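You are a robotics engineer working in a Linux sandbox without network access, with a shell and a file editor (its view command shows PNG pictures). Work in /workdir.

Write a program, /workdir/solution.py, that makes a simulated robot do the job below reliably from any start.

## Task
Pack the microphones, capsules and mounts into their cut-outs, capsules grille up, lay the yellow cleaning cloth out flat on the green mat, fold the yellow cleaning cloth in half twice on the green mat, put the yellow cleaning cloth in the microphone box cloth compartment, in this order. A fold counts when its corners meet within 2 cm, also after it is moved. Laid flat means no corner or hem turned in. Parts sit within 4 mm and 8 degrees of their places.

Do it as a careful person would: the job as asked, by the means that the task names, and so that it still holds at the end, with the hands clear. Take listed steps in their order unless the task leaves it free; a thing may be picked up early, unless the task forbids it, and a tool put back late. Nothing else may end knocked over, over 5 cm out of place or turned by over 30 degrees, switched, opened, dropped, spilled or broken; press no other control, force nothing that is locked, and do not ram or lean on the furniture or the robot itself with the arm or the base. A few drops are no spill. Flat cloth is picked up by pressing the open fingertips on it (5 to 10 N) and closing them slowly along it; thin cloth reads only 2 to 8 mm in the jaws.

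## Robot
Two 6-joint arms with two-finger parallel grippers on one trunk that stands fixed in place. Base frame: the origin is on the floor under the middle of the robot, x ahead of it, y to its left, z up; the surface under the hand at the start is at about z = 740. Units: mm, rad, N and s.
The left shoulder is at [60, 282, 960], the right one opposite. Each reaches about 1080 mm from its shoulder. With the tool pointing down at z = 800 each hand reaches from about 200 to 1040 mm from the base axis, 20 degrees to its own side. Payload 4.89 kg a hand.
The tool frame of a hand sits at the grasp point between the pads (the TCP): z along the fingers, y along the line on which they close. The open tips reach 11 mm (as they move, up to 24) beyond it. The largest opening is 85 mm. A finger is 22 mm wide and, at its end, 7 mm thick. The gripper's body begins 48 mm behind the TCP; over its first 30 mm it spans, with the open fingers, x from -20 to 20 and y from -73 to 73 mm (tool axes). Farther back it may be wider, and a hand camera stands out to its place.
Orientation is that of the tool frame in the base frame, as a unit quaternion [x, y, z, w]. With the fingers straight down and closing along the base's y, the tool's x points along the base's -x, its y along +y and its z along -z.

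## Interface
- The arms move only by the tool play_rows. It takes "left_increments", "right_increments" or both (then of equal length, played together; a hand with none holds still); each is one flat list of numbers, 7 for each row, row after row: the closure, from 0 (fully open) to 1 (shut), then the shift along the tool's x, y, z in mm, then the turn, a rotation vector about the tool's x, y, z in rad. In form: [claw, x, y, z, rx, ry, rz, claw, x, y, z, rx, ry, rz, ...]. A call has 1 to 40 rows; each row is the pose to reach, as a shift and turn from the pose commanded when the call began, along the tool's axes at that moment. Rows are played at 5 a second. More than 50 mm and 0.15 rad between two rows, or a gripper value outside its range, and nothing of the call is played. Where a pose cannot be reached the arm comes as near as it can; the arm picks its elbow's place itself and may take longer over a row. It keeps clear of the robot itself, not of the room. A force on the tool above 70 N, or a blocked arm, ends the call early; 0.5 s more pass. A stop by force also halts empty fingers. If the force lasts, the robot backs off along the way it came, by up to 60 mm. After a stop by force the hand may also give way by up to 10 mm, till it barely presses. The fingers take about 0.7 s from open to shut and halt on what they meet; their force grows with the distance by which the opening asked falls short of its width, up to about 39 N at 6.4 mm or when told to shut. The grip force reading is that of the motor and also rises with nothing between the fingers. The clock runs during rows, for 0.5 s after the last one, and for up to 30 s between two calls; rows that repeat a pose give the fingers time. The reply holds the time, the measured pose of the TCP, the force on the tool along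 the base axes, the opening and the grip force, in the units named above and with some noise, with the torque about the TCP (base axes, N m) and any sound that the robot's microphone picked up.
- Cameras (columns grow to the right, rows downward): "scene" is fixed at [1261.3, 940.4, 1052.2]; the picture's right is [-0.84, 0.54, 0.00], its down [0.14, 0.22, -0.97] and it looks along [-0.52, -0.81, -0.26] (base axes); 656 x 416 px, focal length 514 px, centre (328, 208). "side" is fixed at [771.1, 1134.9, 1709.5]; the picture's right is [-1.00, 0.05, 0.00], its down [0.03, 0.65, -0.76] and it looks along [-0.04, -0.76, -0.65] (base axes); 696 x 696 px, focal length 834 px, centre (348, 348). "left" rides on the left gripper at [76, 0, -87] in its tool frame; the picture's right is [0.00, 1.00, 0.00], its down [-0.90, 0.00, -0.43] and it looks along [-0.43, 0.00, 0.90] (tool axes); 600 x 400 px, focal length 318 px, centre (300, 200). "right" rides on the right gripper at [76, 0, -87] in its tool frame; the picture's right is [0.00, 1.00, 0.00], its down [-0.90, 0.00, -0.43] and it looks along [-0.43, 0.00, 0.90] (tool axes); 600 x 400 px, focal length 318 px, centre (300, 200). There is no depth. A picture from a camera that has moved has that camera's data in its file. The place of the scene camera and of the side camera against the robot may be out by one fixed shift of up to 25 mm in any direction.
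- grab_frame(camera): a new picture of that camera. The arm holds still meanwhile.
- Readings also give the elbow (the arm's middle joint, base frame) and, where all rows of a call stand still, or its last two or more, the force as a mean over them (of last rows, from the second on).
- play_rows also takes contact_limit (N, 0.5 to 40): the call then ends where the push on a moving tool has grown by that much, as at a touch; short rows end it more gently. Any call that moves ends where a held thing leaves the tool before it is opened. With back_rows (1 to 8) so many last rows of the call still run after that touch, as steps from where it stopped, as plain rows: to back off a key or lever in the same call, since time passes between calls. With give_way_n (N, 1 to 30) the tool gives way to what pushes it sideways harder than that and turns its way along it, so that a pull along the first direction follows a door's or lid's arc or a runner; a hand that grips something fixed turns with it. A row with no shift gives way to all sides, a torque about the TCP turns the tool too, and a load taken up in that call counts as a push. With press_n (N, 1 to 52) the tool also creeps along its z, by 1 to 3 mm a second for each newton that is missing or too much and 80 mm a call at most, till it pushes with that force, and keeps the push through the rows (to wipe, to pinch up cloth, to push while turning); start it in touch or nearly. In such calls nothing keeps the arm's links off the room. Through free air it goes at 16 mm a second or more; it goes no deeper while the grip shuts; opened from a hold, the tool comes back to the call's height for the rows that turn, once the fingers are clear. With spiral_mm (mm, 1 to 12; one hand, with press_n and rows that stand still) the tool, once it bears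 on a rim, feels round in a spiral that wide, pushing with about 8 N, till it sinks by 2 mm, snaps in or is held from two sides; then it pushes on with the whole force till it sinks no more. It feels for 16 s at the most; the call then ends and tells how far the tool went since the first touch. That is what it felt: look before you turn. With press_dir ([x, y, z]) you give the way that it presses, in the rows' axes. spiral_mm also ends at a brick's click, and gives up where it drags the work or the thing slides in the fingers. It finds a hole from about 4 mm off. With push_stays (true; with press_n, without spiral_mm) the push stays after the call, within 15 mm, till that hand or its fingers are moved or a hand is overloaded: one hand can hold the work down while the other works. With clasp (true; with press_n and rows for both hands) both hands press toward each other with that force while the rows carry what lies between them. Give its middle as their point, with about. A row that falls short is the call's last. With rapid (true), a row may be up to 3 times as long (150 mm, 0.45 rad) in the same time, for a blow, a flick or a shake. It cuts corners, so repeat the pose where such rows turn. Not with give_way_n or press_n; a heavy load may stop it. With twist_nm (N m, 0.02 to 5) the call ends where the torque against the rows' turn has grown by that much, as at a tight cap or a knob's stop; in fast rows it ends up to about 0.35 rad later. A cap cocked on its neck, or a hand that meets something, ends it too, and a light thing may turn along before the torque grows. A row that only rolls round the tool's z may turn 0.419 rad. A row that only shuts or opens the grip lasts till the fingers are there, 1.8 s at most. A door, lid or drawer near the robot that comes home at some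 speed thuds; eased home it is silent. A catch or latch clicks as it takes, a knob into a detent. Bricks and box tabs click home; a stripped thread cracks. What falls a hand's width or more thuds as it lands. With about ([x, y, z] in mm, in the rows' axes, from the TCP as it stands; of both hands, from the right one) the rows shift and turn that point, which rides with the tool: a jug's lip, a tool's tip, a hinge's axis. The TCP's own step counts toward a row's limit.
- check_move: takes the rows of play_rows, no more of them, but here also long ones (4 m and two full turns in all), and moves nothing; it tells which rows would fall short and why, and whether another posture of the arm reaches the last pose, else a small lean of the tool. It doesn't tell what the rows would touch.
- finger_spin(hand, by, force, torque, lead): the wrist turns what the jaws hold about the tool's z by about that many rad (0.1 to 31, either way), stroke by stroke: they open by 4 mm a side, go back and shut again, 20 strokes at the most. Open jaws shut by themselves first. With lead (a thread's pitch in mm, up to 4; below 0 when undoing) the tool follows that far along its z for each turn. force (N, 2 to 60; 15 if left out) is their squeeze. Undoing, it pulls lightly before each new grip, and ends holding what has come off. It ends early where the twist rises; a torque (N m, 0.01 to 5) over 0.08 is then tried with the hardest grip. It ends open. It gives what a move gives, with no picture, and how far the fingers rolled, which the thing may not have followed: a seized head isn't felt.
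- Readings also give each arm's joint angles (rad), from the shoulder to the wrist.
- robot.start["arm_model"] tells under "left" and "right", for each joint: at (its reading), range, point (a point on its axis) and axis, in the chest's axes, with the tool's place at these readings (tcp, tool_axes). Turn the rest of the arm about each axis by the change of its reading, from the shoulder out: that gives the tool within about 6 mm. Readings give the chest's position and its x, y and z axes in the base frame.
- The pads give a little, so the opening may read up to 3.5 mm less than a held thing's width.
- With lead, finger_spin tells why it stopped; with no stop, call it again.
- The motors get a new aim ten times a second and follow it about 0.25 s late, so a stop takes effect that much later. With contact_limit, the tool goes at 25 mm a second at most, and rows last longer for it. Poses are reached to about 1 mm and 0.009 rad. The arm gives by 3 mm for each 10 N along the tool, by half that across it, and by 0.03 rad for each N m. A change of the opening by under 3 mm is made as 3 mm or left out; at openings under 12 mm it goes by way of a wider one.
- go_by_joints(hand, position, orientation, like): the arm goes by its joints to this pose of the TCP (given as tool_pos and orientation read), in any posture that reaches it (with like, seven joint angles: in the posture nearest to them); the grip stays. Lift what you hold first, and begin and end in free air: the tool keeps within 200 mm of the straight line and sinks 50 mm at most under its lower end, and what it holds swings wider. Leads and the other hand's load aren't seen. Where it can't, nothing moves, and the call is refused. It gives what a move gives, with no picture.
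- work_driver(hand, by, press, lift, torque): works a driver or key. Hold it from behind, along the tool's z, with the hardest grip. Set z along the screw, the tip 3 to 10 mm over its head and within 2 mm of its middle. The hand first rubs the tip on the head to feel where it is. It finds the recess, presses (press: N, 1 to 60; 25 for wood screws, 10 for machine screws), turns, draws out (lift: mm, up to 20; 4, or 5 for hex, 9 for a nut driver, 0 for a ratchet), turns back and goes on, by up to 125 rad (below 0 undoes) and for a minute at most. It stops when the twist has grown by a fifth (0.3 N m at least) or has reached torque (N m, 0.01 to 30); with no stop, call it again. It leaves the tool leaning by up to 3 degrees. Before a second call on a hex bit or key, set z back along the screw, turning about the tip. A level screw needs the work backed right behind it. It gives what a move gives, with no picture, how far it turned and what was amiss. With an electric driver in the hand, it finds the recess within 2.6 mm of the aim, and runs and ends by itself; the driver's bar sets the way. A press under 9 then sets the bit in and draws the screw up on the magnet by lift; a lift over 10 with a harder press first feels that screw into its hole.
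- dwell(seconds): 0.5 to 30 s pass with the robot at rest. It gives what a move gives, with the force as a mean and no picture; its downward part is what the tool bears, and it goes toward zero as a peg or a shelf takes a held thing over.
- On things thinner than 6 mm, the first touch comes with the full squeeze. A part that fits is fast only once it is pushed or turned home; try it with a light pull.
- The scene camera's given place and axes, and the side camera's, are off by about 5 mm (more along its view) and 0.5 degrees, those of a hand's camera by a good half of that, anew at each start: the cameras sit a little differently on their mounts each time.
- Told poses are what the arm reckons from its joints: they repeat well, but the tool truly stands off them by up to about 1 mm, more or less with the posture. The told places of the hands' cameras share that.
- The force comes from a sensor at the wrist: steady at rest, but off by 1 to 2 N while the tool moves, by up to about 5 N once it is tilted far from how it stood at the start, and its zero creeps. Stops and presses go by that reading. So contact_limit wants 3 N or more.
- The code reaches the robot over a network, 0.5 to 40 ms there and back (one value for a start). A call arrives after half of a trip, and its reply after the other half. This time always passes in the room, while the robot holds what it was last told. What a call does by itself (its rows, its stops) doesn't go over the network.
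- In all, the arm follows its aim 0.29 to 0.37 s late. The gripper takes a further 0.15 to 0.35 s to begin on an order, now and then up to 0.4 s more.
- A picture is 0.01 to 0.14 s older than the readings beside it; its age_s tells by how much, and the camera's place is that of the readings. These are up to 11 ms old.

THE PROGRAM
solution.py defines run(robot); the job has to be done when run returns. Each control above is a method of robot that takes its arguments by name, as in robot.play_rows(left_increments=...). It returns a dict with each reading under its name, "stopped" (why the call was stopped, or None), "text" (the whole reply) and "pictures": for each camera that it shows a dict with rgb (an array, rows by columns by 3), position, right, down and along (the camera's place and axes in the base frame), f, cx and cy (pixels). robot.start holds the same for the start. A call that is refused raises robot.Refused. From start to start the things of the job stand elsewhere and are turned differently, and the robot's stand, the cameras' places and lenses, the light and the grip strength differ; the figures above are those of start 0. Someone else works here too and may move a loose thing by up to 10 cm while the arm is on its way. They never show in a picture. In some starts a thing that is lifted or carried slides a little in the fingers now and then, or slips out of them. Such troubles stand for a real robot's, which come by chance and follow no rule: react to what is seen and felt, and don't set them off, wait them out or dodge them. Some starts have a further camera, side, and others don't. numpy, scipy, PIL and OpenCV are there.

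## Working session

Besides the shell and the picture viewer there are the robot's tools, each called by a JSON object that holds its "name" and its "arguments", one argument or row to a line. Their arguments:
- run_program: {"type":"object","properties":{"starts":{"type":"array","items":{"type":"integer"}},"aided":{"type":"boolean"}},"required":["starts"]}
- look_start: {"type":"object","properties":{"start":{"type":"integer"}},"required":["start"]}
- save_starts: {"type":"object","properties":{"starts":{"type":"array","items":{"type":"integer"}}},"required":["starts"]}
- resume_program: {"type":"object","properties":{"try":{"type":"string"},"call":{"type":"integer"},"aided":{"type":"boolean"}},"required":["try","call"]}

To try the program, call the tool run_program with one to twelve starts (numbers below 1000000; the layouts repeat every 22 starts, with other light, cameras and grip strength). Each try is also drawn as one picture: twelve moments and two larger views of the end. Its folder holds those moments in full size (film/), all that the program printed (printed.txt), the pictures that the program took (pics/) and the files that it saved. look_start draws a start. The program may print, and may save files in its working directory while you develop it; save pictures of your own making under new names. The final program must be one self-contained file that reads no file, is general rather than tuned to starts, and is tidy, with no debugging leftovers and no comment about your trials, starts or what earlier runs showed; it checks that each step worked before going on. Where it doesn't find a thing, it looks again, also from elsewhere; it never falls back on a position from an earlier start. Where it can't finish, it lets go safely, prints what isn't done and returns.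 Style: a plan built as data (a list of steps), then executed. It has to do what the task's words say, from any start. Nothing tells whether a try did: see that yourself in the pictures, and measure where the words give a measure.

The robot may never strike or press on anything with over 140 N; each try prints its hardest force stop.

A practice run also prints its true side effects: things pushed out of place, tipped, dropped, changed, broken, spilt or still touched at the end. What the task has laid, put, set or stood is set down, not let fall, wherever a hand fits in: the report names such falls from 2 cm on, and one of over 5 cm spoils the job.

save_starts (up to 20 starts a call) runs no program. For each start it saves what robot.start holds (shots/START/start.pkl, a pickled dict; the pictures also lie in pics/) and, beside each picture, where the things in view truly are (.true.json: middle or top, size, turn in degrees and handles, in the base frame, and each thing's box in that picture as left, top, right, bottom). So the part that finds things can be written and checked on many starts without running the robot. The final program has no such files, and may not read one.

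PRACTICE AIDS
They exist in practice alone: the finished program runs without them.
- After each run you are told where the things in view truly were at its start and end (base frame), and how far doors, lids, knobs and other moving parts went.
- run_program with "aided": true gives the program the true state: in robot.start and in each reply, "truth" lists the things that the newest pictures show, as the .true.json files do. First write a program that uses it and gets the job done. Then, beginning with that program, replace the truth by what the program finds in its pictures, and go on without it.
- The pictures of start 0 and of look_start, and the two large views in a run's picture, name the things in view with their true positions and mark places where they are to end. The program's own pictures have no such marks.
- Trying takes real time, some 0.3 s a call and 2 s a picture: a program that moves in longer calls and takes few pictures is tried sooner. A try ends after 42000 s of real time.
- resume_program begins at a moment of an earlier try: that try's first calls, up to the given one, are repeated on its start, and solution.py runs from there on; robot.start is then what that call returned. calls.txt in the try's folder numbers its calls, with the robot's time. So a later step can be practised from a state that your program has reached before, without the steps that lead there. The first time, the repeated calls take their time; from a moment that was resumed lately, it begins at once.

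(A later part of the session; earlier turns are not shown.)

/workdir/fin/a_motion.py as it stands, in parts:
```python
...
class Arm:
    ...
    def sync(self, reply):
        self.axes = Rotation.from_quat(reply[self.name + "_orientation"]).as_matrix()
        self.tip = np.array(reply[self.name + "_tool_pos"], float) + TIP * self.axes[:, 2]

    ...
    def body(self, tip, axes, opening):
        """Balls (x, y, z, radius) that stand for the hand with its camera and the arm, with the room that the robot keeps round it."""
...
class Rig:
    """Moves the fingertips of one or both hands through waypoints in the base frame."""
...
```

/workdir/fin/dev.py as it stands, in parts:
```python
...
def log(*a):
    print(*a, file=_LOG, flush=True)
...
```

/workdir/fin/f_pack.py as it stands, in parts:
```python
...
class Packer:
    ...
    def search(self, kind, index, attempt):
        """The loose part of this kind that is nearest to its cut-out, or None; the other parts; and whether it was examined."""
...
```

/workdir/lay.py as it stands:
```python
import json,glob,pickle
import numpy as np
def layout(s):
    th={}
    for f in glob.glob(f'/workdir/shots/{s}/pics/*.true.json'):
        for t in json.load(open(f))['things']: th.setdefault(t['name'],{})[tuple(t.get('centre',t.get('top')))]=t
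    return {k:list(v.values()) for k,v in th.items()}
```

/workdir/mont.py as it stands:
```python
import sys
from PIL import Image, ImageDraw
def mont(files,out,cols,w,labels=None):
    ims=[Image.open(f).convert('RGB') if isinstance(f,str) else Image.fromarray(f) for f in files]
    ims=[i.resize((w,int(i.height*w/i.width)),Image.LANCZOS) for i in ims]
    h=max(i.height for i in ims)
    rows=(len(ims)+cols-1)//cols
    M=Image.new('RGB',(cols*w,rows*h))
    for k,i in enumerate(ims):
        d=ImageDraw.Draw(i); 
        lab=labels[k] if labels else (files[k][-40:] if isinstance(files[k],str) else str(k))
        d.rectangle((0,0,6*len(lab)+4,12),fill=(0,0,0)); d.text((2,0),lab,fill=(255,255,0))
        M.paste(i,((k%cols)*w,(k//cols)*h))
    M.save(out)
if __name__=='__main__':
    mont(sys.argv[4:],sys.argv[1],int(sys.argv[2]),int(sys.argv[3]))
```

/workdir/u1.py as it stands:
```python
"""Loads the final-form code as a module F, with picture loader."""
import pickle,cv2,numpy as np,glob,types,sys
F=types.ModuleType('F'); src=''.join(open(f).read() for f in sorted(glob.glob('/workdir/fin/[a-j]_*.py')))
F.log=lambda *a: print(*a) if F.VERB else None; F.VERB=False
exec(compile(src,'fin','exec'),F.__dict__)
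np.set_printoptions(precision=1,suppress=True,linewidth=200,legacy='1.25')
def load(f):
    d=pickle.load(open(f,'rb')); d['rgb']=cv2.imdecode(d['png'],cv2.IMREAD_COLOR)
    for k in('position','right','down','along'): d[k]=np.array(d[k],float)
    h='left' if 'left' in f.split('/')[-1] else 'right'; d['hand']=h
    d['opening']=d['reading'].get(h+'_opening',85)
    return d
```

```bash
cd /workdir && grep -B7 -A1 "LOST" runs/045_*/log.txt | cut -c1-250 | head -120
```

```text
runs/045_start2267/log.txt-  #232 t=466.2 n=3 l [973.4, 385.1, 776.0] F[0.5, -0.3, 0.3] o2.1 g33.6 r [818.7, 194.4, 776.8] F[-0.1, -1.1, 0.1] o2.1 g31.2
runs/045_start2267/log.txt-PINCH 0 1 {'left': (2.1, 33.6, 5), 'right': (2.1, 31.2, 17)}
runs/045_start2267/log.txt-  #233 t=469.4 n=13 l [817.1, 450.5, 1092.2] F[0.6, 0.0, 0.1] o2.1 g33.2 r [662.3, 322.8, 1089.4] F[-0.3, -1.3, 1.7] o2.1 g31.0
runs/045_start2267/log.txt-  #234 t=473.1 n=15 l [859.2, 492.7, 1091.1] F[-0.4, 0.0, 0.2] o2.1 g33.1
runs/045_start2267/log.txt-WIDTH 248 [2.1, 2.1]
runs/045_start2267/log.txt-EARLY time: 475.8 | left_tool_pos: [744.4, 603.3, 1071.5] | left_orientation: [0.509, 0.861, 0.001, 0.0] | left_force: [0.1, -0.4, 0.0] | left_ft_torque: [0.03, 0.04, 0.0] | left_opening: 2.1 | left_grip_force: 32.8 | left_
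runs/045_start2267/log.txt-  #235 t=475.8 n=29 l [744.4, 603.3, 1071.5] F[0.1, -0.4, 0.0] o2.1 g32.8 r [553.4, 430.2, 1074.6] F[0.0, -0.6, 1.5] o2.1 g31.1
runs/045_start2267/log.txt:LOST the left hand fell short [2.1, 2.1]
runs/045_start2267/log.txt-  #236 t=479.1 n=9 l [884.0, 465.0, 1072.0] F[-0.2, -0.2, 0.2] o2.1 g32.8 r [691.7, 292.7, 1074.0] F[0.5, -1.4, 2.0] o2.1 g30.6
--
runs/045_start2272/log.txt-  #350 t=844.9 n=1 l [969.2, 227.7, 766.4] F[1.7, 0.2, 7.5] o2.0 g44.7 r [833.4, 115.7, 765.7] F[2.9, -0.4, 8.7] o1.2 g35.7
runs/045_start2272/log.txt-  #351 t=846.2 n=3 l [968.2, 227.8, 774.8] F[0.2, -0.1, -0.7] o2.0 g45.1 r [833.3, 115.7, 773.8] F[1.1, -0.5, -1.2] o1.2 g35.6
runs/045_start2272/log.txt-PINCH 0 1 {'left': (2.0, 45.1, 8), 'right': (1.2, 35.6, 6)}
runs/045_start2272/log.txt-  #352 t=849.7 n=14 l [792.7, 354.3, 1097.4] F[-0.1, -0.4, -0.3] o2.0 g45.2 r [660.8, 253.4, 1095.0] F[1.9, -1.1, -1.9] o0.8 g35.8
runs/045_start2272/log.txt-  #353 t=853.2 n=22 l [826.5, 388.3, 1096.3] F[-2.3, -1.8, -0.5] o2.0 g45.0 stopped in row 15 (left hand): the force on the tool changed by as much as was asked; the commanded pose now lies on the row's line, as far along a
runs/045_start2272/log.txt-WIDTH 204 [2.0, 0.8]
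runs/045_start2272/log.txt-  #354 t=856.9 n=29 l [733.2, 476.2, 863.8] F[0.2, -0.2, -0.7] o2.0 g44.7 r [573.6, 344.5, 862.7] F[0.2, -0.2, -0.3] o0.0 g22.0 stopped in row 15 (right hand): the held thing left the tool; the commanded pose is now the mea
runs/045_start2272/log.txt:LOST stopped in row 15 (right hand): the held thing left the tool; the commanded pose is now the measured one [2.0, 0.0]
runs/045_start2272/log.txt-  #355 t=859.2 n=8 l [840.7, 367.9, 863.8] F[-0.3, 0.1, -0.7] o2.0 g44.6 r [681.0, 235.9, 864.4] F[0.6, -0.4, -1.4] o0.0 g22.8
--
runs/045_start2275/log.txt-  #203 t=428.3 n=1 l [808.2, 159.1, 765.5] F[-0.8, 0.6, 9.3] o2.0 g21.9 r [636.5, 300.5, 766.6] F[0.7, -1.4, 8.1] o2.0 g20.4
runs/045_start2275/log.txt-  #204 t=429.6 n=3 l [807.0, 159.3, 775.4] F[0.4, 0.4, -0.4] o1.5 g21.0 r [634.5, 300.9, 776.4] F[-0.3, 0.3, 0.2] o2.0 g20.1
runs/045_start2275/log.txt-PINCH 0 1 {'left': (1.5, 21.0, 0), 'right': (2.0, 20.1, 24)}
runs/045_start2275/log.txt-  #205 t=434.1 n=19 l [807.3, 457.1, 1108.2] F[0.1, 0.0, -0.3] o1.5 g21.1 r [678.7, 309.2, 1104.9] F[-0.4, -1.3, -0.4] o1.5 g19.3
runs/045_start2275/log.txt-  #206 t=438.0 n=15 l [848.8, 498.2, 1107.5] F[-1.2, -1.6, 0.0] o1.5 g21.2 stopped in row 15 (left hand): the force on the tool changed by as much as was asked; the commanded pose now lies on the row's line, as far along as
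runs/045_start2275/log.txt-WIDTH 242 [1.5, 2.0]
runs/045_start2275/log.txt-  #207 t=444.7 n=30 l [993.2, 340.8, 769.2] F[0.1, -0.4, -0.1] o0.0 g10.7 r [827.2, 161.2, 770.1] F[0.4, -0.7, -0.3] o1.5 g19.1 stopped in row 30 (left hand): the held thing left the tool; the commanded pose is now the meas
runs/045_start2275/log.txt:LOST stopped in row 30 (left hand): the held thing left the tool; the commanded pose is now the measured one [0.0, 1.5]
runs/045_start2275/log.txt-  #208 t=446.4 n=1 l [993.1, 341.0, 769.4] F[0.1, -0.2, -0.1] o29.9 g0.0 r [827.3, 161.2, 771.0] F[0.5, -0.3, 1.5] o29.6 g0.0
--
runs/045_start2277/log.txt-  #175 t=325.0 n=3 l [951.3, 385.6, 774.2] F[0.0, 0.6, 0.4] o1.6 g32.3 r [761.0, 238.3, 775.5] F[-0.4, -0.7, 0.0] o1.6 g17.2
runs/045_start2277/log.txt-PINCH 0 1 {'left': (1.6, 32.3, 0), 'right': (1.6, 17.2, 17)}
runs/045_start2277/log.txt-  #176 t=328.1 n=12 l [805.3, 451.8, 1091.6] F[0.2, 0.5, -1.0] o1.6 g33.1 r [660.5, 317.3, 1089.2] F[-0.2, -0.2, -0.1] o1.6 g17.0
runs/045_start2277/log.txt-  #177 t=331.8 n=15 l [847.8, 494.1, 1091.7] F[0.0, 0.2, -0.1] o1.6 g32.8
runs/045_start2277/log.txt-WIDTH 246 [1.6, 1.6]
runs/045_start2277/log.txt-EARLY time: 333.7 | left_tool_pos: [732.7, 603.5, 1072.9] | left_orientation: [0.534, 0.845, 0.001, 0.001] | left_force: [-0.1, 0.5, -0.8] | left_ft_torque: [-0.05, -0.05, 0.0] | left_opening: 1.6 | left_grip_force: 33.5 | 
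runs/045_start2277/log.txt-  #178 t=333.7 n=29 l [732.7, 603.5, 1072.9] F[-0.1, 0.5, -0.8] o1.6 g33.5 r [562.6, 411.5, 1078.2] F[-0.2, 0.4, 0.5] o1.6 g16.8
runs/045_start2277/log.txt:LOST the left hand fell short [1.6, 1.6]
runs/045_start2277/log.txt-  #179 t=336.3 n=9 l [870.7, 465.8, 1071.5] F[0.0, 0.5, -0.1] o1.6 g32.9 r [700.7, 272.6, 1077.6] F[-0.4, 0.4, 0.2] o1.6 g17.0
--
runs/045_start2277/log.txt-DRAW [-166.0, -135.0] 0.74 False
runs/045_start2277/log.txt-  #199 t=403.2 n=13 l [642.9, 335.2, 765.9] F[0.2, 0.4, 0.6] o32.0 g0.3
runs/045_start2277/log.txt-  #200 t=406.1 n=11 l [647.5, 325.0, 765.5] F[-0.3, 3.2, 9.1] o6.0 g1.0
runs/045_start2277/log.txt-  #201 t=407.5 n=1 l [647.2, 324.5, 765.3] F[-0.1, 1.1, 8.6] o0.8 g29.3
runs/045_start2277/log.txt-  #202 t=408.8 n=3 l [646.3, 323.6, 775.9] F[-0.6, 0.3, -1.2] o0.8 g28.2
runs/045_start2277/log.txt-PINCH 0 1 {'left': (0.8, 28.2, 0)}
runs/045_start2277/log.txt-  #203 t=412.0 n=40 l [705.5, 353.8, 1065.5] F[0.2, 0.6, -1.1] o0.0 g19.4 stopped in row 14 (left hand): the held thing left the tool; the commanded pose is now the measured one
runs/045_start2277/log.txt:LOST stopped in row 14 (left hand): the held thing left the tool; the commanded pose is now the measured one [0.0]
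runs/045_start2277/log.txt-  #204 t=413.4 n=1 l [705.7, 353.7, 1065.2] F[-0.1, 0.6, -1.0] o30.0 g0.1 r [403.2, -377.2, 1065.2] F[0.1, 0.3, -0.1] o83.6 g0.0
--
runs/045_start2277/log.txt-SPREAD -1 -34 [([-102.0, -57.0], 0.57, -45), ([-24.0, -169.0], 0.01, -22)]
runs/045_start2277/log.txt-  #219 t=470.5 n=21 l [743.9, 351.2, 766.8] F[0.3, 0.5, 0.4] o32.0 g0.0 r [739.4, 250.2, 767.5] F[-0.2, 0.5, 0.6] o32.5 g0.3
runs/045_start2277/log.txt-  #220 t=473.4 n=11 l [742.3, 339.3, 765.4] F[1.3, 2.5, 7.5] o6.4 g0.4 r [751.7, 250.5, 767.7] F[-2.5, 0.2, 8.8] o6.0 g0.0
runs/045_start2277/log.txt-  #221 t=474.9 n=1 l [742.1, 338.5, 765.0] F[0.6, -0.5, 7.2] o2.0 g29.2 r [752.0, 250.7, 767.8] F[-2.4, 0.6, 8.4] o1.6 g32.3
runs/045_start2277/log.txt-  #222 t=476.1 n=3 l [741.6, 338.4, 774.1] F[1.0, -1.3, -1.0] o2.0 g29.2 r [752.0, 249.6, 776.1] F[-0.6, 2.3, -0.6] o1.6 g33.1
runs/045_start2277/log.txt-PINCH 0 1 {'left': (2.0, 29.2, 0), 'right': (1.6, 33.1, 17)}
runs/045_start2277/log.txt-  #223 t=479.4 n=13 l [847.1, 273.3, 1094.8] F[-23.3, -32.8, -0.2] o2.8 g32.6 r [787.8, 185.4, 1091.2] F[23.1, 34.4, -1.3] o1.6 g33.4
runs/045_start2277/log.txt:LOST the left hand fell short [2.8, 1.6]
runs/045_start2277/log.txt-  #224 t=482.0 n=1 r [790.3, 191.4, 1091.9] F[-0.1, 0.0, 0.2] o29.6 g0.1
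--
runs/045_start2286/log.txt-  #222 t=503.9 n=1 l [781.3, 3.5, 766.5] F[-0.2, -1.4, 7.6] o1.2 g18.8 r [604.8, 138.3, 766.9] F[0.1, 1.5, 7.3] o2.0 g20.7
runs/045_start2286/log.txt-  #223 t=505.2 n=3 l [780.1, 4.4, 776.8] F[0.9, 0.0, 1.0] o1.2 g18.4 r [604.4, 138.4, 776.5] F[-0.8, 0.3, -0.7] o2.0 g20.8
runs/045_start2286/log.txt-PINCH 0 1 {'left': (1.2, 18.4, 0), 'right': (2.0, 20.8, 17)}
runs/045_start2286/log.txt-  #224 t=509.5 n=18 l [800.6, 322.1, 1097.4] F[0.1, -0.1, 0.7] o0.8 g17.6 r [686.7, 167.2, 1096.9] F[-0.9, 0.5, 0.1] o2.0 g20.2
runs/045_start2286/log.txt-  #225 t=513.1 n=15 l [836.7, 358.7, 1097.0] F[-1.6, -2.3, 0.8] o0.8 g17.8 stopped in row 15 (left hand): the force on the tool changed by as much as was asked; the commanded pose now lies on the row's line, as far along as
runs/045_start2286/log.txt-WIDTH 237 [0.8, 2.0]
runs/045_start2286/log.txt-  #226 t=519.7 n=29 l [971.8, 215.0, 767.9] F[0.3, 0.0, 0.2] o0.0 g8.5 r [828.7, 26.9, 768.6] F[-0.8, 0.5, 0.7] o2.0 g20.1
runs/045_start2286/log.txt:LOST None [0.0, 2.0]
runs/045_start2286/log.txt-  #227 t=521.2 n=1 l [971.8, 215.4, 767.9] F[0.1, 0.2, 1.3] o30.0 g0.0 r [828.6, 27.0, 768.5] F[-0.9, 0.3, 0.5] o30.0 g0.1
--
runs/045_start2286/log.txt-SPREAD -1 5 [([-84.0, -35.0], 0.67, -45), ([-96.0, -190.0], 0.69, 0)]
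runs/045_start2286/log.txt-  #261 t=623.4 n=19 l [750.9, 213.9, 767.0] F[0.3, -0.2, 2.7] o31.6 g0.1 r [680.1, 137.2, 768.3] F[-0.9, 0.4, 6.5] o32.0 g0.8
runs/045_start2286/log.txt-  #262 t=626.3 n=11 l [742.6, 207.1, 767.8] F[2.7, 0.7, 8.1] o8.1 g2.6 r [691.6, 136.3, 767.9] F[-3.8, 0.1, 10.4] o8.1 g0.9
runs/045_start2286/log.txt-  #263 t=627.8 n=1 l [742.3, 206.9, 767.9] F[0.7, 0.6, 9.7] o3.6 g23.0 r [692.0, 136.6, 767.7] F[-1.0, -0.2, 7.4] o2.0 g17.9
runs/045_start2286/log.txt-  #264 t=629.1 n=3 l [741.7, 206.2, 778.1] F[-0.2, -0.6, 0.6] o2.0 g18.0 r [692.1, 136.8, 777.4] F[-0.3, 0.7, 0.3] o1.6 g18.0
runs/045_start2286/log.txt-PINCH 0 1 {'left': (2.0, 18.0, 0), 'right': (1.6, 18.0, 24)}
runs/045_start2286/log.txt-  #265 t=632.6 n=12 l [861.5, 157.3, 1096.6] F[0.4, 0.1, 0.8] o2.0 g32.1 r [795.6, 48.3, 1094.4] F[-0.3, 0.5, 0.2] o0.0 g25.3 stopped in row 12 (right hand): the held thing left the tool; the commanded pose is now the measu
runs/045_start2286/log.txt:LOST stopped in row 12 (right hand): the held thing left the tool; the commanded pose is now the measured one [2.0, 0.0]
runs/045_start2286/log.txt-  #266 t=634.1 n=1 r [795.7, 48.3, 1094.3] F[-0.6, 0.9, 0.1] o30.0 g0.0
```

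```bash
cd /workdir && grep -h "EARLY" runs/045_*/log.txt runs/047*/log.txt | cut -c1-1500; grep -E "^(calib|mat|box)" runs/045_start2267/log.txt runs/045_start2277/log.txt; grep -B9 "LOST the left hand fell short" runs/045_start2267/log.txt runs/045_start2277/log.txt | grep SPREAD; grep -E "SPREAD" runs/045_start2267/log.txt
```

```text
EARLY time: 343.7 | left_tool_pos: [1009.8, 362.4, 767.2] | left_orientation: [0.44, 0.896, 0.022, 0.051] | left_force: [-0.7, -0.9, 3.3] | left_ft_torque: [-0.11, 0.06, 0.01] | left_opening: 42.0 | left_grip_force: 0.2 | left_joint angles: [-0.084, 1.501, 0.0, 0.051, 1.662, 1.557, -0.998] | left_elbow: [482.9, 449.0, 990.1] | left hand out of reach, approached as far as the arm can: row 11 (row 11: joint 3 at its end (1 is at the shoulder); short by 0.0 mm and 0.0 rad) | right_tool_pos: [807.9, 166.6, 767.1] | right_orientation: [0.065, 0.992, 0.075, 0.079] | right_force: [0.8, 0.5, 2.6] | right_ft_torque: [0.03, 0.07, 0.01] | right_opening: 42.0 | right_grip_force: 0.0 | right_joint angles: [0.513, 1.299, 0.0, 0.511, 2.025, 1.532, 0.649] | right_elbow: [412.7, -213.1, 1073.8] | left joints allow a turn about the tool's z of: [1.92, -4.014] | right joints allow a turn about the tool's z of: [2.269, -3.665] | chest position: [0.0, 0.0, 959.9] | chest axes: [[1.0, 0.0, 0.0001], [0.0, 1.0, 0.0], [-0.0001, 0.0, 1.0]]
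EARLY time: 378.2 | left_tool_pos: [1008.4, 360.9, 767.2] | left_orientation: [0.478, 0.877, 0.02, 0.048] | left_force: [-0.6, 0.3, 1.8] | left_ft_torque: [-0.12, -0.01, 0.03] | left_opening: 36.0 | left_grip_force: 0.1 | left_joint angles: [-0.084, 1.513, 0.0, 0.024, 1.639, 1.552, -1.082] | left_elbow: [483.0, 449.1, 985.0] | left hand out of reach, approached as far as the arm can: row 10 (row 10: joint 3 at its end (1 is at the shoulder); short by 1.0 mm and 0.0 rad) | right_tool_pos: [810.7, 171.0, 769.6] | right_orientation: [0.089, 0.99, 0.078, 0.078] | right_force: [-0.4, -0.4, 2.2] | right_ft_torque: [0.13, 0.02, 0.0] | right_opening: 35.7 | right_grip_force: 0.1 | right_joint angles: [0.517, 1.318, 0.0, 0.466, 2.002, 1.532, 0.7] | right_elbow: [413.9, -211.0, 1066.9] | left joints allow a turn about the tool's z of: [1.92, -4.014] | right joints allow a turn about the tool's z of: [2.269, -3.665] | chest position: [0.0, 0.0, 959.9] | chest axes: [[1.0, 0.0, 0.0001], [0.0, 1.0, 0.0], [-0.0001, 0.0, 1.0]]
EARLY time: 413.6 | left_tool_pos: [1007.3, 361.8, 766.6] | left_orientation: [0.463, 0.885, 0.019, 0.045] | left_force: [-0.4, -0.7, 3.7] | left_ft_torque: [-0.17, 0.06, 0.03] | left_opening: 42.3 | left_grip_force: 1.2 | left_joint angles: [-0.086, 1.517, 0.0, 0.019, 1.632, 1.553, -1.049] | left_elbow: [483.1, 448.9, 983.0] | left hand out of reach, approached as far as the arm can: row 11 (row 11: joint 3 at its end (1 is at the shoulder); short by 2.0 mm and 0.0 rad) | right_tool_pos: [809.7, 165.8, 768.9] | right_orientation: [0.09, 0.99, 0.077, 0.081] | right_force: [1.3, 0.1, 3.4] | right_ft_torque: [0.04, 0.09, 0.01] | right_opening: 42.7 | right_grip_force: 0.0 | right_joint angles: [0.513, 1.297, 0.0, 0.51, 2.028, 1.536, 0.698] | right_elbow: [412.7, -213.3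, 1075.0] | left joints allow a turn about the tool's z of: [1.92, -4.014] | right joints allow a turn about the tool's z of: [2.269, -3.665] | chest position: [0.0, -0.1, 959.9] | chest axes: [[1.0, 0.0, 0.0002], [0.0, 1.0, 0.0001], [-0.0002, -0.0001, 1.0]]
EARLY time: 448.0 | left_tool_pos: [1006.0, 360.2, 766.7] | left_orientation: [0.479, 0.876, 0.019, 0.043] | left_force: [-1.0, -0.6, 4.4] | left_ft_torque: [-0.11, 0.03, 0.0] | left_opening: 36.4 | left_grip_force: 1.1 | left_joint angles: [-0.084, 1.506, 0.0, 0.038, 1.637, 1.555, -1.084] | left_elbow: [483.1, 448.0, 988.1] | left hand out of reach, approached as far as the arm can: row 10 (row 10: joint 3 at its end (1 is at the shoulder); short by 2.0 mm and 0.0 rad) | right_tool_pos: [808.8, 168.9, 768.3] | right_orientation: [0.092, 0.989, 0.079, 0.08] | right_force: [0.5, 0.5, 3.2] | right_ft_torque: [0.05, 0.14, -0.01] | right_opening: 36.8 | right_grip_force: 0.2 | right_joint angles: [0.515, 1.304, 0.0, 0.497, 2.023, 1.534, 0.705] | right_elbow: [413.0, -212.1, 1072.0] | left joints allow a turn about the tool's z of: [1.92, -4.014] | right joints allow a turn about the tool's z of: [2.269, -3.665] | chest position: [-0.1, -0.1, 959.9] | chest axes: [[1.0, 0.0, 0.0002], [0.0, 1.0, 0.0001], [-0.0002, -0.0001, 1.0]]
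EARLY time: 475.8 | left_tool_pos: [744.4, 603.3, 1071.5] | left_orientation: [0.509, 0.861, 0.001, 0.0] | left_force: [0.1, -0.4, 0.0] | left_ft_torque: [0.03, 0.04, 0.0] | left_opening: 2.1 | left_grip_force: 32.8 | left_joint angles: [-0.452, 0.499, 0.0, 1.122, 1.623, 1.573, -1.52] | left_elbow: [245.7, 502.9, 1333.0] | right_tool_pos: [553.4, 430.2, 1074.6] | right_orientation: [-0.046, 0.951, 0.169, 0.255] | right_force: [0.0, -0.6, 1.5] | right_ft_torque: [0.02, 0.07, 0.04] | right_opening: 2.1 | right_grip_force: 31.1 | right_joint angles: [0.953, 1.077, 0.0, 0.358, 2.03, 1.756, 0.799] | right_elbow: [271.0, -111.1, 1161.9] | right hand out of reach, approached as far as the arm can: row 6 (row 6: the arm would meet the other arm; short by 6.0 mm and 0.0 rad) | left joints allow a turn about the tool's z of: [1.396, -4.538] | right joints allow a turn about the tool's z of: [2.269, -3.84] | chest position: [0.1, 0.0, 959.9] | chest axes: [[1.0, 0.0, 0.0], [0.0, 1.0, 0.0], [0.0, 0.0, 1.0]]
EARLY time: 401.9 | left_tool_pos: [973.6, 260.4, 763.5] | left_orientation: [0.82, -0.573, 0.004, -0.002] | left_force: [0.2, -2.0, 5.7] | left_ft_torque: [-0.13, 0.16, 0.04] | left_opening: 42.4 | left_grip_force: 0.7 | left_joint angles: [0.028, 1.506, 0.0, 0.021, 1.536, 1.571, 1.95] | left_elbow: [484.2, 400.9, 987.1] | left hand out of reach, approached as far as the arm can: row 11 (row 11: joint 3 at its end (1 is at the shoulder); short by 0.0 mm and 0.0 rad) | right_tool_pos: [813.9, 81.2, 763.8] | right_orientation: [0.908, -0.357, -0.159, -0.153] | right_force: [1.7, 1.9, 0.6] | right_ft_torque: [0.01, 0.2, 0.14] | right_opening: 43.2 | right_grip_force: 0.2 | right_joint angles: [0.321, 1.269, 0.0, 0.555, 1.773, 1.127, -2.082] | right_elbow: [442.8, -285.0, 1085.9] |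 left joints allow a turn about the tool's z of: [4.887, -1.047] | right joints allow a turn about the tool's z of: [5.061, -0.873] | chest position: [-0.3, -0.1, 960.0] | chest axes: [[1.0, 0.0, 0.0002], [0.0, 1.0, 0.0001], [-0.0002, -0.0001, 1.0]]
EARLY time: 390.1 | left_tool_pos: [993.5, 283.3, 764.4] | left_orientation: [0.444, 0.895, 0.011, 0.035] | left_force: [0.6, -1.8, 4.0] | left_ft_torque: [0.02, 0.1, 0.04] | left_opening: 41.9 | left_grip_force: 0.8 | left_joint angles: [0.0, 1.511, 0.0, 0.026, 1.609, 1.559, -0.92] | left_elbow: [484.0, 413.0, 985.3] | left hand out of reach, approached as far as the arm can: row 11 (row 11: joint 3 at its end (1 is at the shoulder); short by 1.0 mm and 0.0 rad) | right_tool_pos: [796.5, 86.3, 764.3] | right_orientation: [0.124, 0.992, 0.004, 0.011] | right_force: [-0.5, 0.9, 3.7] | right_ft_torque: [0.13, -0.11, -0.02] | right_opening: 41.9 | right_grip_force: 1.6 | right_joint angles: [0.454, 1.225, 0.0, 0.602, 1.85, 1.576, 0.7] | right_elbow: [417.1, -239.0, 1103.8] | left joints allow a turn about the tool's z of: [2.094, -3.84] | right joints allow a turn about the tool's z of: [2.269, -3.665] | chest position: [-0.3, -0.2, 959.9] | chest axes: [[1.0, 0.0, 0.0002], [0.0, 1.0, 0.0001], [-0.0002, -0.0001, 1.0]]
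EARLY time: 373.4 | left_tool_pos: [983.9, 339.6, 763.9] | left_orientation: [0.829, -0.559, 0.004, 0.0] | left_force: [-0.5, -2.4, 6.0] | left_ft_torque: [-0.09, 0.16, 0.07] | left_opening: 42.3 | left_grip_force: 1.4 | left_joint angles: [-0.059, 1.508, 0.0, 0.017, 1.532, 1.566, 1.895] | left_elbow: [483.9, 438.0, 987.2] | left hand out of reach, approached as far as the arm can: row 11 (row 11: joint 3 at its end (1 is at the shoulder); short by 2.0 mm and 0.0 rad) | right_tool_pos: [810.1, 151.7, 766.5] | right_orientation: [0.917, -0.354, -0.07, -0.169] | right_force: [1.4, 1.0, 1.1] | right_ft_torque: [0.08, 0.09, 0.04] | right_opening: 42.8 | right_grip_force: 0.1 | right_joint angles: [0.422, 1.286, 0.0, 0.546, 1.981, 1.232, -1.958] | right_elbow: [429.0, -246.8, 1078.9] | left joints allow a turn about the tool's z of: [4.887, -1.047] | right joints allow a turn about the tool's z of: [4.887, -1.047] | chest position: [-0.4, -0.2, 959.9] | chest axes: [[1.0, 0.0, 0.0002], [0.0, 1.0, 0.0001], [-0.0002, -0.0001, 1.0]]
EARLY time: 341.6 | left_tool_pos: [1010.1, 309.3, 768.1] | left_orientation: [0.712, -0.699, 0.051, -0.042] | left_force: [-1.2, 0.2, 4.3] | left_ft_torque: [-0.01, -0.08, -0.01] | left_opening: 30.0 | left_grip_force: 0.5 | left_joint angles: [-0.028, 1.515, 0.0, 0.028, 1.672, 1.555, 1.562] | left_elbow: [483.9, 425.0, 984.1] | left hand out of reach, approached as far as the arm can: row 9 (row 9: joint 3 at its end (1 is at the shoulder); short by 1.0 mm and 0.0 rad) | right_tool_pos: [837.2, 131.9, 765.5] | right_orientation: [-0.434, 0.888, 0.066, 0.135] | right_force: [-1.8, 0.9, 4.0] | right_ft_torque: [0.0, 0.07, -0.01] | right_opening: 30.4 | right_grip_force: 0.1 | right_joint angles: [0.442, 1.262, 0.0, 0.62, 2.152, 1.436, -0.449] | right_elbow: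 [423.0, -240.9, 1089.2] | left joints allow a turn about the tool's z of: [4.538, -1.396] | right joints allow a turn about the tool's z of: [3.491, -2.618] | chest position: [-0.4, -0.0, 959.8] | chest axes: [[1.0, 0.0, 0.0003], [0.0, 1.0, 0.0], [-0.0003, 0.0, 1.0]]
EARLY time: 588.9 | left_tool_pos: [1009.9, 294.4, 765.4] | left_orientation: [0.408, 0.909, -0.035, 0.082] | left_force: [-1.7, -2.0, 4.3] | left_ft_torque: [0.07, -0.13, 0.04] | left_opening: 42.8 | left_grip_force: 0.3 | left_joint angles: [-0.044, 1.518, 0.0, 0.028, 1.663, 1.435, -0.88] | left_elbow: [483.9, 431.1, 982.2] | left hand out of reach, approached as far as the arm can: row 11 (row 11: joint 3 at its end (1 is at the shoulder); short by 0.0 mm and 0.0 rad) | right_tool_pos: [847.1, 114.7, 769.1] | right_orientation: [0.909, -0.366, -0.053, -0.191] | right_force: [0.7, 0.5, 2.4] | right_ft_torque: [-0.05, -0.01, 0.02] | right_opening: 42.4 | right_grip_force: 0.0 | right_joint angles: [0.367, 1.286, 0.0, 0.56, 2.039, 1.22, -1.977] | right_elbow: [438.1, -266.9, 1079.9] | left joints allow a turn about the tool's z of: [2.094, -3.84] | right joints allow a turn about the tool's z of: [4.887, -1.047] | chest position: [-0.2, -0.1, 959.8] | chest axes: [[1.0, 0.0, 0.0002], [0.0, 1.0, 0.0001], [-0.0002, -0.0001, 1.0]]
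EARLY time: 333.7 | left_tool_pos: [732.7, 603.5, 1072.9] | left_orientation: [0.534, 0.845, 0.001, 0.001] | left_force: [-0.1, 0.5, -0.8] | left_ft_torque: [-0.05, -0.05, 0.0] | left_opening: 1.6 | left_grip_force: 33.5 | left_joint angles: [-0.459, 0.469, 0.0, 1.162, 1.635, 1.571, -1.587] | left_elbow: [236.1, 498.9, 1338.8] | right_tool_pos: [562.6, 411.5, 1078.2] | right_orientation: [0.071, 0.951, 0.159, 0.257] | right_force: [-0.2, 0.4, 0.5] | right_ft_torque: [-0.07, 0.04, -0.04] | right_opening: 1.6 | right_grip_force: 16.8 | right_joint angles: [0.955, 1.07, 0.0, 0.349, 1.979, 1.838, 1.028] | right_elbow: [270.0, -111.9, 1164.1] | right hand out of reach, approached as far as the arm can: row 6 (row 6: the arm would meet the other arm; short by 22.0 mm and 0.035 rad) | left joints allow a turn about the tool's z of: [1.396, -4.538] | right joints allow a turn about the tool's z of: [1.92, -4.014] | chest position: [-0.1, -0.1, 960.1] | chest axes: [[1.0, 0.0002, 0.0001], [-0.0002, 1.0, 0.0], [-0.0001, 0.0, 1.0]]
EARLY time: 393.1 | left_tool_pos: [819.5, 515.8, 764.6] | left_orientation: [0.087, 0.996, 0.0, 0.004] | left_force: [-0.5, -1.4, 6.7] | left_ft_torque: [-0.07, 0.02, 0.02] | left_opening: 30.4 | left_grip_force: 0.5 | left_joint angles: [-0.302, 0.887, 0.0, 1.288, 2.183, 1.567, -0.478] | left_elbow: [377.1, 512.2, 1229.0] | right_tool_pos: [642.0, 344.4, 770.7] | right_orientation: [0.928, -0.285, -0.181, -0.159] | right_force: [-0.3, 1.2, -0.3] | right_ft_torque: [-0.12, -0.02, 0.05] | right_opening: 30.4 | right_grip_force: 0.1 | right_joint angles: [0.661, 1.532, 0.0, 0.031, 1.621, 1.087, -1.869] | right_elbow: [391.1, -153.8, 976.1] | right hand out of reach, approached as far as the arm can: row 9 (row 9: joint 3 at its end (1 is at the shoulder);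 short by 2.0 mm and 0.0 rad) | left joints allow a turn about the tool's z of: [2.443, -3.491] | right joints allow a turn about the tool's z of: [4.887, -1.047] | chest position: [-0.2, -0.2, 960.1] | chest axes: [[1.0, 0.0, 0.0002], [0.0, 1.0, 0.0001], [-0.0002, -0.0001, 1.0]]
EARLY time: 636.7 | left_tool_pos: [991.4, 280.3, 765.1] | left_orientation: [0.557, 0.829, -0.016, 0.045] | left_force: [0.2, -1.2, 3.8] | left_ft_torque: [-0.01, 0.21, 0.04] | left_opening: 37.2 | left_grip_force: 0.9 | left_joint angles: [-0.014, 1.511, 0.0, 0.023, 1.59, 1.494, -1.196] | left_elbow: [483.9, 419.0, 985.0] | left hand out of reach, approached as far as the arm can: row 10 (row 10: joint 3 at its end (1 is at the shoulder); short by 3.0 mm and 0.0 rad) | right_tool_pos: [813.8, 91.2, 766.2] | right_orientation: [0.386, 0.922, 0.025, 0.017] | right_force: [0.3, 0.0, 2.9] | right_ft_torque: [0.1, 0.01, -0.01] | right_opening: 36.3 | right_grip_force: 0.0 | right_joint angles: [0.445, 1.258, 0.0, 0.541, 1.859, 1.562, 1.239] | right_elbow: [422.0, -238.8, 1090.0] | left joints allow a turn about the tool's z of: [1.745, -4.189] | right joints allow a turn about the tool's z of: [1.745, -4.189] | chest position: [-0.1, -0.0, 960.0] | chest axes: [[1.0, 0.0, 0.0002], [0.0, 1.0, 0.0], [-0.0002, 0.0, 1.0]]
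EARLY time: 310.5 | left_tool_pos: [998.1, 292.7, 767.8] | left_orientation: [0.614, 0.788, 0.022, 0.04] | left_force: [0.2, 0.2, 4.5] | left_ft_torque: [-0.08, 0.08, 0.0] | left_opening: 36.4 | left_grip_force: 0.2 | left_joint angles: [-0.01, 1.494, 0.0, 0.059, 1.642, 1.557, -1.335] | left_elbow: [484.0, 418.1, 992.9] | left hand out of reach, approached as far as the arm can: row 10 (row 10: joint 3 at its end (1 is at the shoulder); short by 2.0 mm and 0.0 rad) | right_tool_pos: [816.1, 89.4, 763.8] | right_orientation: [0.88, -0.468, -0.047, -0.066] | right_force: [0.7, 0.3, 3.6] | right_ft_torque: [0.1, 0.1, 0.01] | right_opening: 36.8 | right_grip_force: 0.0 | right_joint angles: [0.403, 1.258, 0.0, 0.552, 1.854, 1.414, -1.758] | right_elbow: [429.1, -255.2, 1091.1] | left joints allow a turn about the tool's z of: [1.571, -4.363] | right joints allow a turn about the tool's z of: [4.712, -1.222] | chest position: [-0.1, -0.0, 959.9] | chest axes: [[1.0, 0.0, 0.0002], [0.0, 1.0, 0.0], [-0.0002, 0.0, 1.0]]
EARLY time: 786.0 | left_tool_pos: [983.0, 272.5, 765.9] | left_orientation: [0.827, -0.562, 0.029, 0.013] | left_force: [0.6, 0.2, 4.1] | left_ft_torque: [-0.15, 0.18, 0.01] | left_opening: 36.4 | left_grip_force: 0.6 | left_joint angles: [0.0, 1.501, 0.0, 0.033, 1.566, 1.517, 1.95] | left_elbow: [484.1, 413.0, 990.0] | left hand out of reach, approached as far as the arm can: row 10 (row 10: joint 3 at its end (1 is at the shoulder); short by 2.0 mm and 0.0 rad) | right_tool_pos: [815.0, 84.1, 767.7] | right_orientation: [0.917, -0.37, -0.1, -0.111] | right_force: [0.5, -0.4, 4.0] | right_ft_torque: [0.01, -0.04, -0.01] | right_opening: 36.4 | right_grip_force: 0.0 | right_joint angles: [0.361, 1.251, 0.0, 0.564, 1.819, 1.271, -2.012] | right_elbow: [434.8, -271.0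, 1093.0] | left joints allow a turn about the tool's z of: [4.887, -1.047] | right joints allow a turn about the tool's z of: [5.061, -1.047] | chest position: [-0.1, -0.1, 959.9] | chest axes: [[1.0, 0.0, 0.0002], [0.0, 1.0, 0.0001], [-0.0002, -0.0001, 1.0]]
EARLY time: 821.2 | left_tool_pos: [982.2, 273.7, 765.5] | left_orientation: [0.827, -0.562, 0.026, 0.014] | left_force: [0.5, -0.2, 3.5] | left_ft_torque: [-0.09, 0.08, 0.0] | left_opening: 36.8 | left_grip_force: 0.2 | left_joint angles: [0.0, 1.508, 0.0, 0.017, 1.553, 1.517, 1.948] | left_elbow: [483.9, 412.9, 987.1] | left hand out of reach, approached as far as the arm can: row 10 (row 10: joint 3 at its end (1 is at the shoulder); short by 2.0 mm and 0.0 rad) | right_tool_pos: [815.8, 85.8, 766.8] | right_orientation: [0.915, -0.375, -0.103, -0.107] | right_force: [0.3, -0.4, 1.2] | right_ft_torque: [0.0, 0.01, 0.0] | right_opening: 36.4 | right_grip_force: 0.0 | right_joint angles: [0.363, 1.265, 0.0, 0.536, 1.796, 1.272, -2.002] | right_elbow: [437.1, -269.9, 1088.0] | left joints allow a turn about the tool's z of: [4.887, -1.047] | right joints allow a turn about the tool's z of: [5.061, -1.047] | chest position: [-0.0, -0.0, 959.9] | chest axes: [[1.0, 0.0, 0.0001], [0.0, 1.0, 0.0001], [-0.0001, -0.0001, 1.0]]
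EARLY time: 671.0 | left_tool_pos: [985.3, 276.3, 764.7] | left_orientation: [0.831, -0.554, 0.034, 0.018] | left_force: [-0.2, -1.1, 4.6] | left_ft_torque: [0.0, 0.04, 0.02] | left_opening: 36.5 | left_grip_force: 0.4 | left_joint angles: [-0.007, 1.499, 0.0, 0.042, 1.576, 1.501, 1.958] | left_elbow: [483.8, 416.0, 990.0] | left hand out of reach, approached as far as the arm can: row 10 (row 10: joint 3 at its end (1 is at the shoulder); short by 2.0 mm and 0.0 rad) | right_tool_pos: [815.3, 83.5, 766.1] | right_orientation: [0.917, -0.368, -0.102, -0.11] | right_force: [1.2, 0.6, 3.5] | right_ft_torque: [-0.12, 0.11, 0.07] | right_opening: 36.8 | right_grip_force: 0.0 | right_joint angles: [0.36, 1.257, 0.0, 0.557, 1.812, 1.269, -2.019] | right_elbow: [435.8, -271.0, 1091.1] | left joints allow a turn about the tool's z of: [4.887, -1.047] | right joints allow a turn about the tool's z of: [5.061, -1.047] | chest position: [-0.2, -0.2, 960.0] | chest axes: [[1.0, 0.0, 0.0002], [0.0, 1.0, 0.0001], [-0.0002, -0.0001, 1.0]]
runs/045_start2267/log.txt:box [728.7  57.6   4.1] 0.9668874172185431
runs/045_start2267/log.txt:calib left [725.6  56.9] 236.38 0.93 [-4.1 -0.2  0.1] [0.21, 0.38, -0.14]
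runs/045_start2267/log.txt:mat [846.6 349.4   5.5] 0.7619047619047619
runs/045_start2267/log.txt:box miss 105.30543423537291 -10.20507657022699
runs/045_start2267/log.txt:box miss 1.8125970799673226 0.07793646086484309
runs/045_start2267/log.txt:box miss 103.70679868308484 10.175471426864313
runs/045_start2267/log.txt:box miss 1.1473211877635356 0.15991708422555884
runs/045_start2277/log.txt:box [738.2  87.5   1.6] 0.9481132075471698
runs/045_start2277/log.txt:calib left [741.2  88.5] 91.92 0.97 [ 1.3  1.3 -0.3] [-0.14, 0.1, -0.06]
runs/045_start2277/log.txt:mat [844.2 348.8   5.5] 0.7380952380952381
runs/045_start2277/log.txt:box miss 105.99991453964844 -44.99580761962028
runs/045_start2277/log.txt:box miss 2.054261786923598 -0.013905136874605926
runs/045_start2277/log.txt-SPREAD -1 -34 [([-102.0, -57.0], 0.57, -45), ([-24.0, -169.0], 0.01, -22)]
SPREAD 1 11 [([127.0, 102.0], 0.43, 45), ([69.0, -190.0], 0.0, 0)]
SPREAD 1 -1 [([112.0, 124.0], 0.09, 45), ([116.0, -178.0], 0.0, 0)]
SPREAD 1 0 [([116.0, 134.0], 0.16, 45), ([117.0, -177.0], 0.0, 0)]
SPREAD 1 -4 [([108.0, 132.0], 0.06, 45), ([129.0, -173.0], 0.0, 0)]
SPREAD 1 -9 [([80.0, 152.0], 0.02, 45), ([133.0, -166.0], 0.0, 22)]
SPREAD 1 124 [([2.0, -224.0], 0.0, 45), ([-152.0, -122.0], 0.57, -22)]
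SPREAD -1 -34 [([-146.0, -47.0], 0.67, -22), ([-27.0, -226.0], 0.63, 45)]
SPREAD 1 95 [([112.0, -217.0], 0.01, 45), ([-176.0, -194.0], 0.22, -45)]
SPREAD 1 0 [([138.0, 98.0], 0.56, 45), ([137.0, -198.0], 1.0, -22)]
SPREAD 1 89 [([120.0, -178.0], 0.17, 22), ([-110.0, -181.0], 0.0, -45)]
SPREAD 1 85 [([136.0, -185.0], 0.0, 45), ([-151.0, -211.0], 0.99, -45)]
```

```bash
cd /workdir && cat > w10.py <<'E'
from u1 import *
import re,ast
from types import SimpleNamespace as N
st=pickle.load(open(sorted(glob.glob('shots/*/start.pkl'))[0],'rb'))
rig=F.Rig(N(start=st))
for f in sorted(glob.glob('runs/0[34]*/log.txt')):
  for l in open(f):
    if l.startswith('EARLY') and 'meet' in l:
        d={}
        for kv in l[6:].split(' | '):
            k,_,v=kv.partition(': ')
            try: d[k]=ast.literal_eval(v)
            except Exception: pass
        for h,a in rig.arms.items(): a.sync(d); a.opening=d[h+'_opening']
        A,B=(a.body(a.tip,a.axes,a.opening) for a in rig.arms.values())
        G=np.linalg.norm(A[:,None,:3]-B[:,:3],axis=-1)-A[:,None,3]-B[:,3]
        o=np.dstack(np.unravel_index(np.argsort(G.ravel())[:3],G.shape))[0]
        print(f[5:18],d['time'],[(i,j,round(G[i,j])) for i,j in o],A[o[0][0]],B[o[0][1]],re.search(r'\w+ hand out of[^|]*',l).group(0)[-50:], d['left_elbow'],A[22])
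print(len(A))
E
python3 w10.py; python3 u4.py 045 2267 | cut -c1-240
```

```text
040_start2201 13.2 [(24, 13, 9), (25, 14, 13), (26, 14, 25)] [ 281.4  374.8 1344.6   90. ] [ 424.   347.7 1294.1   55. ]  meet the other arm; short by 6.0 mm and 0.0 rad)  [227.0, 490.9, 1344.1] [ 223.9  497.  1344.6   52. ]
040_start2201 30.7 [(24, 13, 20), (25, 14, 21), (26, 14, 33)] [ 278.3  367.8 1345.5   90. ] [ 431.6  343.4 1290.6   55. ] et the other arm; short by 22.0 mm and 0.035 rad)  [228.1, 485.0, 1344.9] [ 224.3  491.5 1345.5   52. ]
045_start2267 475.8 [(24, 13, 11), (25, 14, 20), (25, 13, 25)] [ 302.3  387.7 1333.1   90. ] [ 439.8  346.7 1271.3   55. ]  meet the other arm; short by 6.0 mm and 0.0 rad)  [245.7, 502.9, 1333.0] [ 243.2  509.1 1333.1   52. ]
045_start2277 333.7 [(24, 13, 19), (25, 14, 23), (26, 14, 32)] [ 292.2  384.6 1339.2   90. ] [ 438.9  347.2 1276.    55. ] et the other arm; short by 22.0 mm and 0.035 rad)  [236.1, 498.9, 1338.8] [ 232.1  505.4 1339.2   52. ]
31
2267 1 
  LAY@280 [47:0.32] DRAW [48:0.78] S1:11 [49:0.81] S1:-1 [50:0.81] S1:0 [51:0.80] S1:-4 [52:0.78] S1:-9 LOST the left hand fell short [2.1, 2.1] [53:0.32] S1:124 P11l:(2.1,29.8,25) [54:0.70] S-1:-34 [55:0.85] S1:95 [56:0.85/17.0.4.5] S1:0 [
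```

```bash
cd /workdir && cat fake6.py; cat w3.py; python3 w3.py 6 045:2267:48 045:2267:49 045:2267:50 045:2267:51 045:2267:52 045:2267:55
```

```text
"""Dry run of the final-form program on a painted world."""
from fake2 import *
import time,re
from multiprocessing import Pool
def one(n):
    f=Fake2(int(n)); d=f'/tmp/f{n}'; os.makedirs(d,exist_ok=True); os.chdir(d); os.environ['W']='2.9'
    G={}; exec(compile(open('/workdir/solution.py').read(),'/workdir/solution.py','exec'),G); S,P,F,D=(G[k] for k in('Scene','Packer','Flattener','Folder'))
    def lb(j): j.box=f.box.copy(); j.errors['left']=np.zeros(6)
    def insp(j,a=0): f.box=j.box; return j.look('left',j.box,340)
    S.locate_box=lb; S.calibrate=lambda j,h:j.errors.setdefault(h,np.zeros(6)); S.inspect=insp; S.track_box=lambda j,p:True; P.pack=lambda j,a,b:None; P.check=lambda j:None; D.check_stowed=lambda j:None
    c=np.array(layout(n)['yellow cleaning cloth'][0]['own_corners'],float); heap=cv2.convexHull(np.float32(dv.within(f.mat,np.r_[c,[c[:3].mean(0)+[60,-10,0]]])[:,:2]))[:,0].astype(float)
    see=S.see_cloth; k=[0]; x0=-110 if n==15 else -170; y0=-184
    def ear(i):
        s=square(x0,y0,294,294); p=s[i]; return np.array([*s[:i],p+.1*(s[i-1]-p),p+.1*(s[(i+1)%4]-p),*s[i+1:]])
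    polys=[heap,np.array([(x0+230,-205),(x0+260,-60),(x0+200,190),(x0+60,30)],float),ear(2),ear(0),ear(1),square(x0,y0,294,294),square(max(x0+140,-20)-150,-190,299,149),square(-239,-189,299,149),square(-89,-189,149,149),square(-173,-174,149,149),square(-240,-189,143,149)]
    def see2(j,*a):
        f.poly=polys[min(k[0],10)]; k[0]+=1; return see(j,*a)
    S.see_cloth=see2
    pr=f.play_rows
    def pr2(**kw):
        st=None
        if kw.get('contact_limit')==3: kw['left_increments']=kw['left_increments'][:28]; st='touch'
        return dict(pr(**kw),stopped=st,left_grip_force=20,right_grip_force=20)
    f.play_rows=pr2; t=time.time()
    G['MOST_FAILURES']=1; G['run'](f); L=open('log.txt').read().split('\n'); out=[]
    for l in L:
        m=re.match(r'(SPREAD \S+ \S+|DRAW|FETCH \w+|POSES.*|STOW .*|edge.*|LOST.*|MEET.*|FAILED.*|Trace.*|  File.*|\w*Error.*|parking.*)',l)
        if m: out.append(m[1].replace('SPREAD ','S').replace('DRAPE True','D'))
    return f'{n} t={f.t:.0f} cpu={time.time()-t:.0f} '+'; '.join(out)[:600]
if __name__=='__main__':
    with Pool(2) as p:
        for r in p.imap(one,[int(a) for a in sys.argv[1:]] or range(22)): print(r,flush=True)
"""w3.py cols RUN:s:p ... contrast-enhanced top views of open cloth, far side up"""
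from u1 import *
from lay import layout
from t7 import matpose
from mont import mont
ims=[];labs=[]
for a in sys.argv[2:]:
    r,s,ks=a.split(':'); m=matpose(layout(int(s)%22))
    for k in map(int,ks.split(',')):
        p=load(glob.glob(f'runs/{r}_start{s}/p{k:03d}_*.pkl')[0]); p['opening']=85
        c=[t for t in p['truth'] if t['name']=='yellow cleaning cloth'][0]; cs=np.array(c['own_corners'],float)
        mid=np.array(c.get('centre') or c.get('middle'),float)
        ch=F.Chart(p,np.r_[mid[:2],m[2]],175,2,.8); im=ch.rgb; y=ch.shows('yellow'); md=np.median(im[y],0); im=np.ascontiguousarray(np.clip((im-md)*2.5+md*.8,0,255).astype(np.uint8))
        for i,q in enumerate(ch.cell(cs)): cv2.circle(im,tuple(q.round().astype(int).tolist()),2,(255,0,0),-1)
        ims.append(np.ascontiguousarray(im.transpose(1,0,2)[::-1,::-1])); labs.append(f"{s}:{k} {c['lies_open']} top{c['top_z']-740:.0f}")
mont(ims,'v/a.jpg',int(sys.argv[1]),ims[0].shape[1],labs)
```

View /workdir/v/a.jpg

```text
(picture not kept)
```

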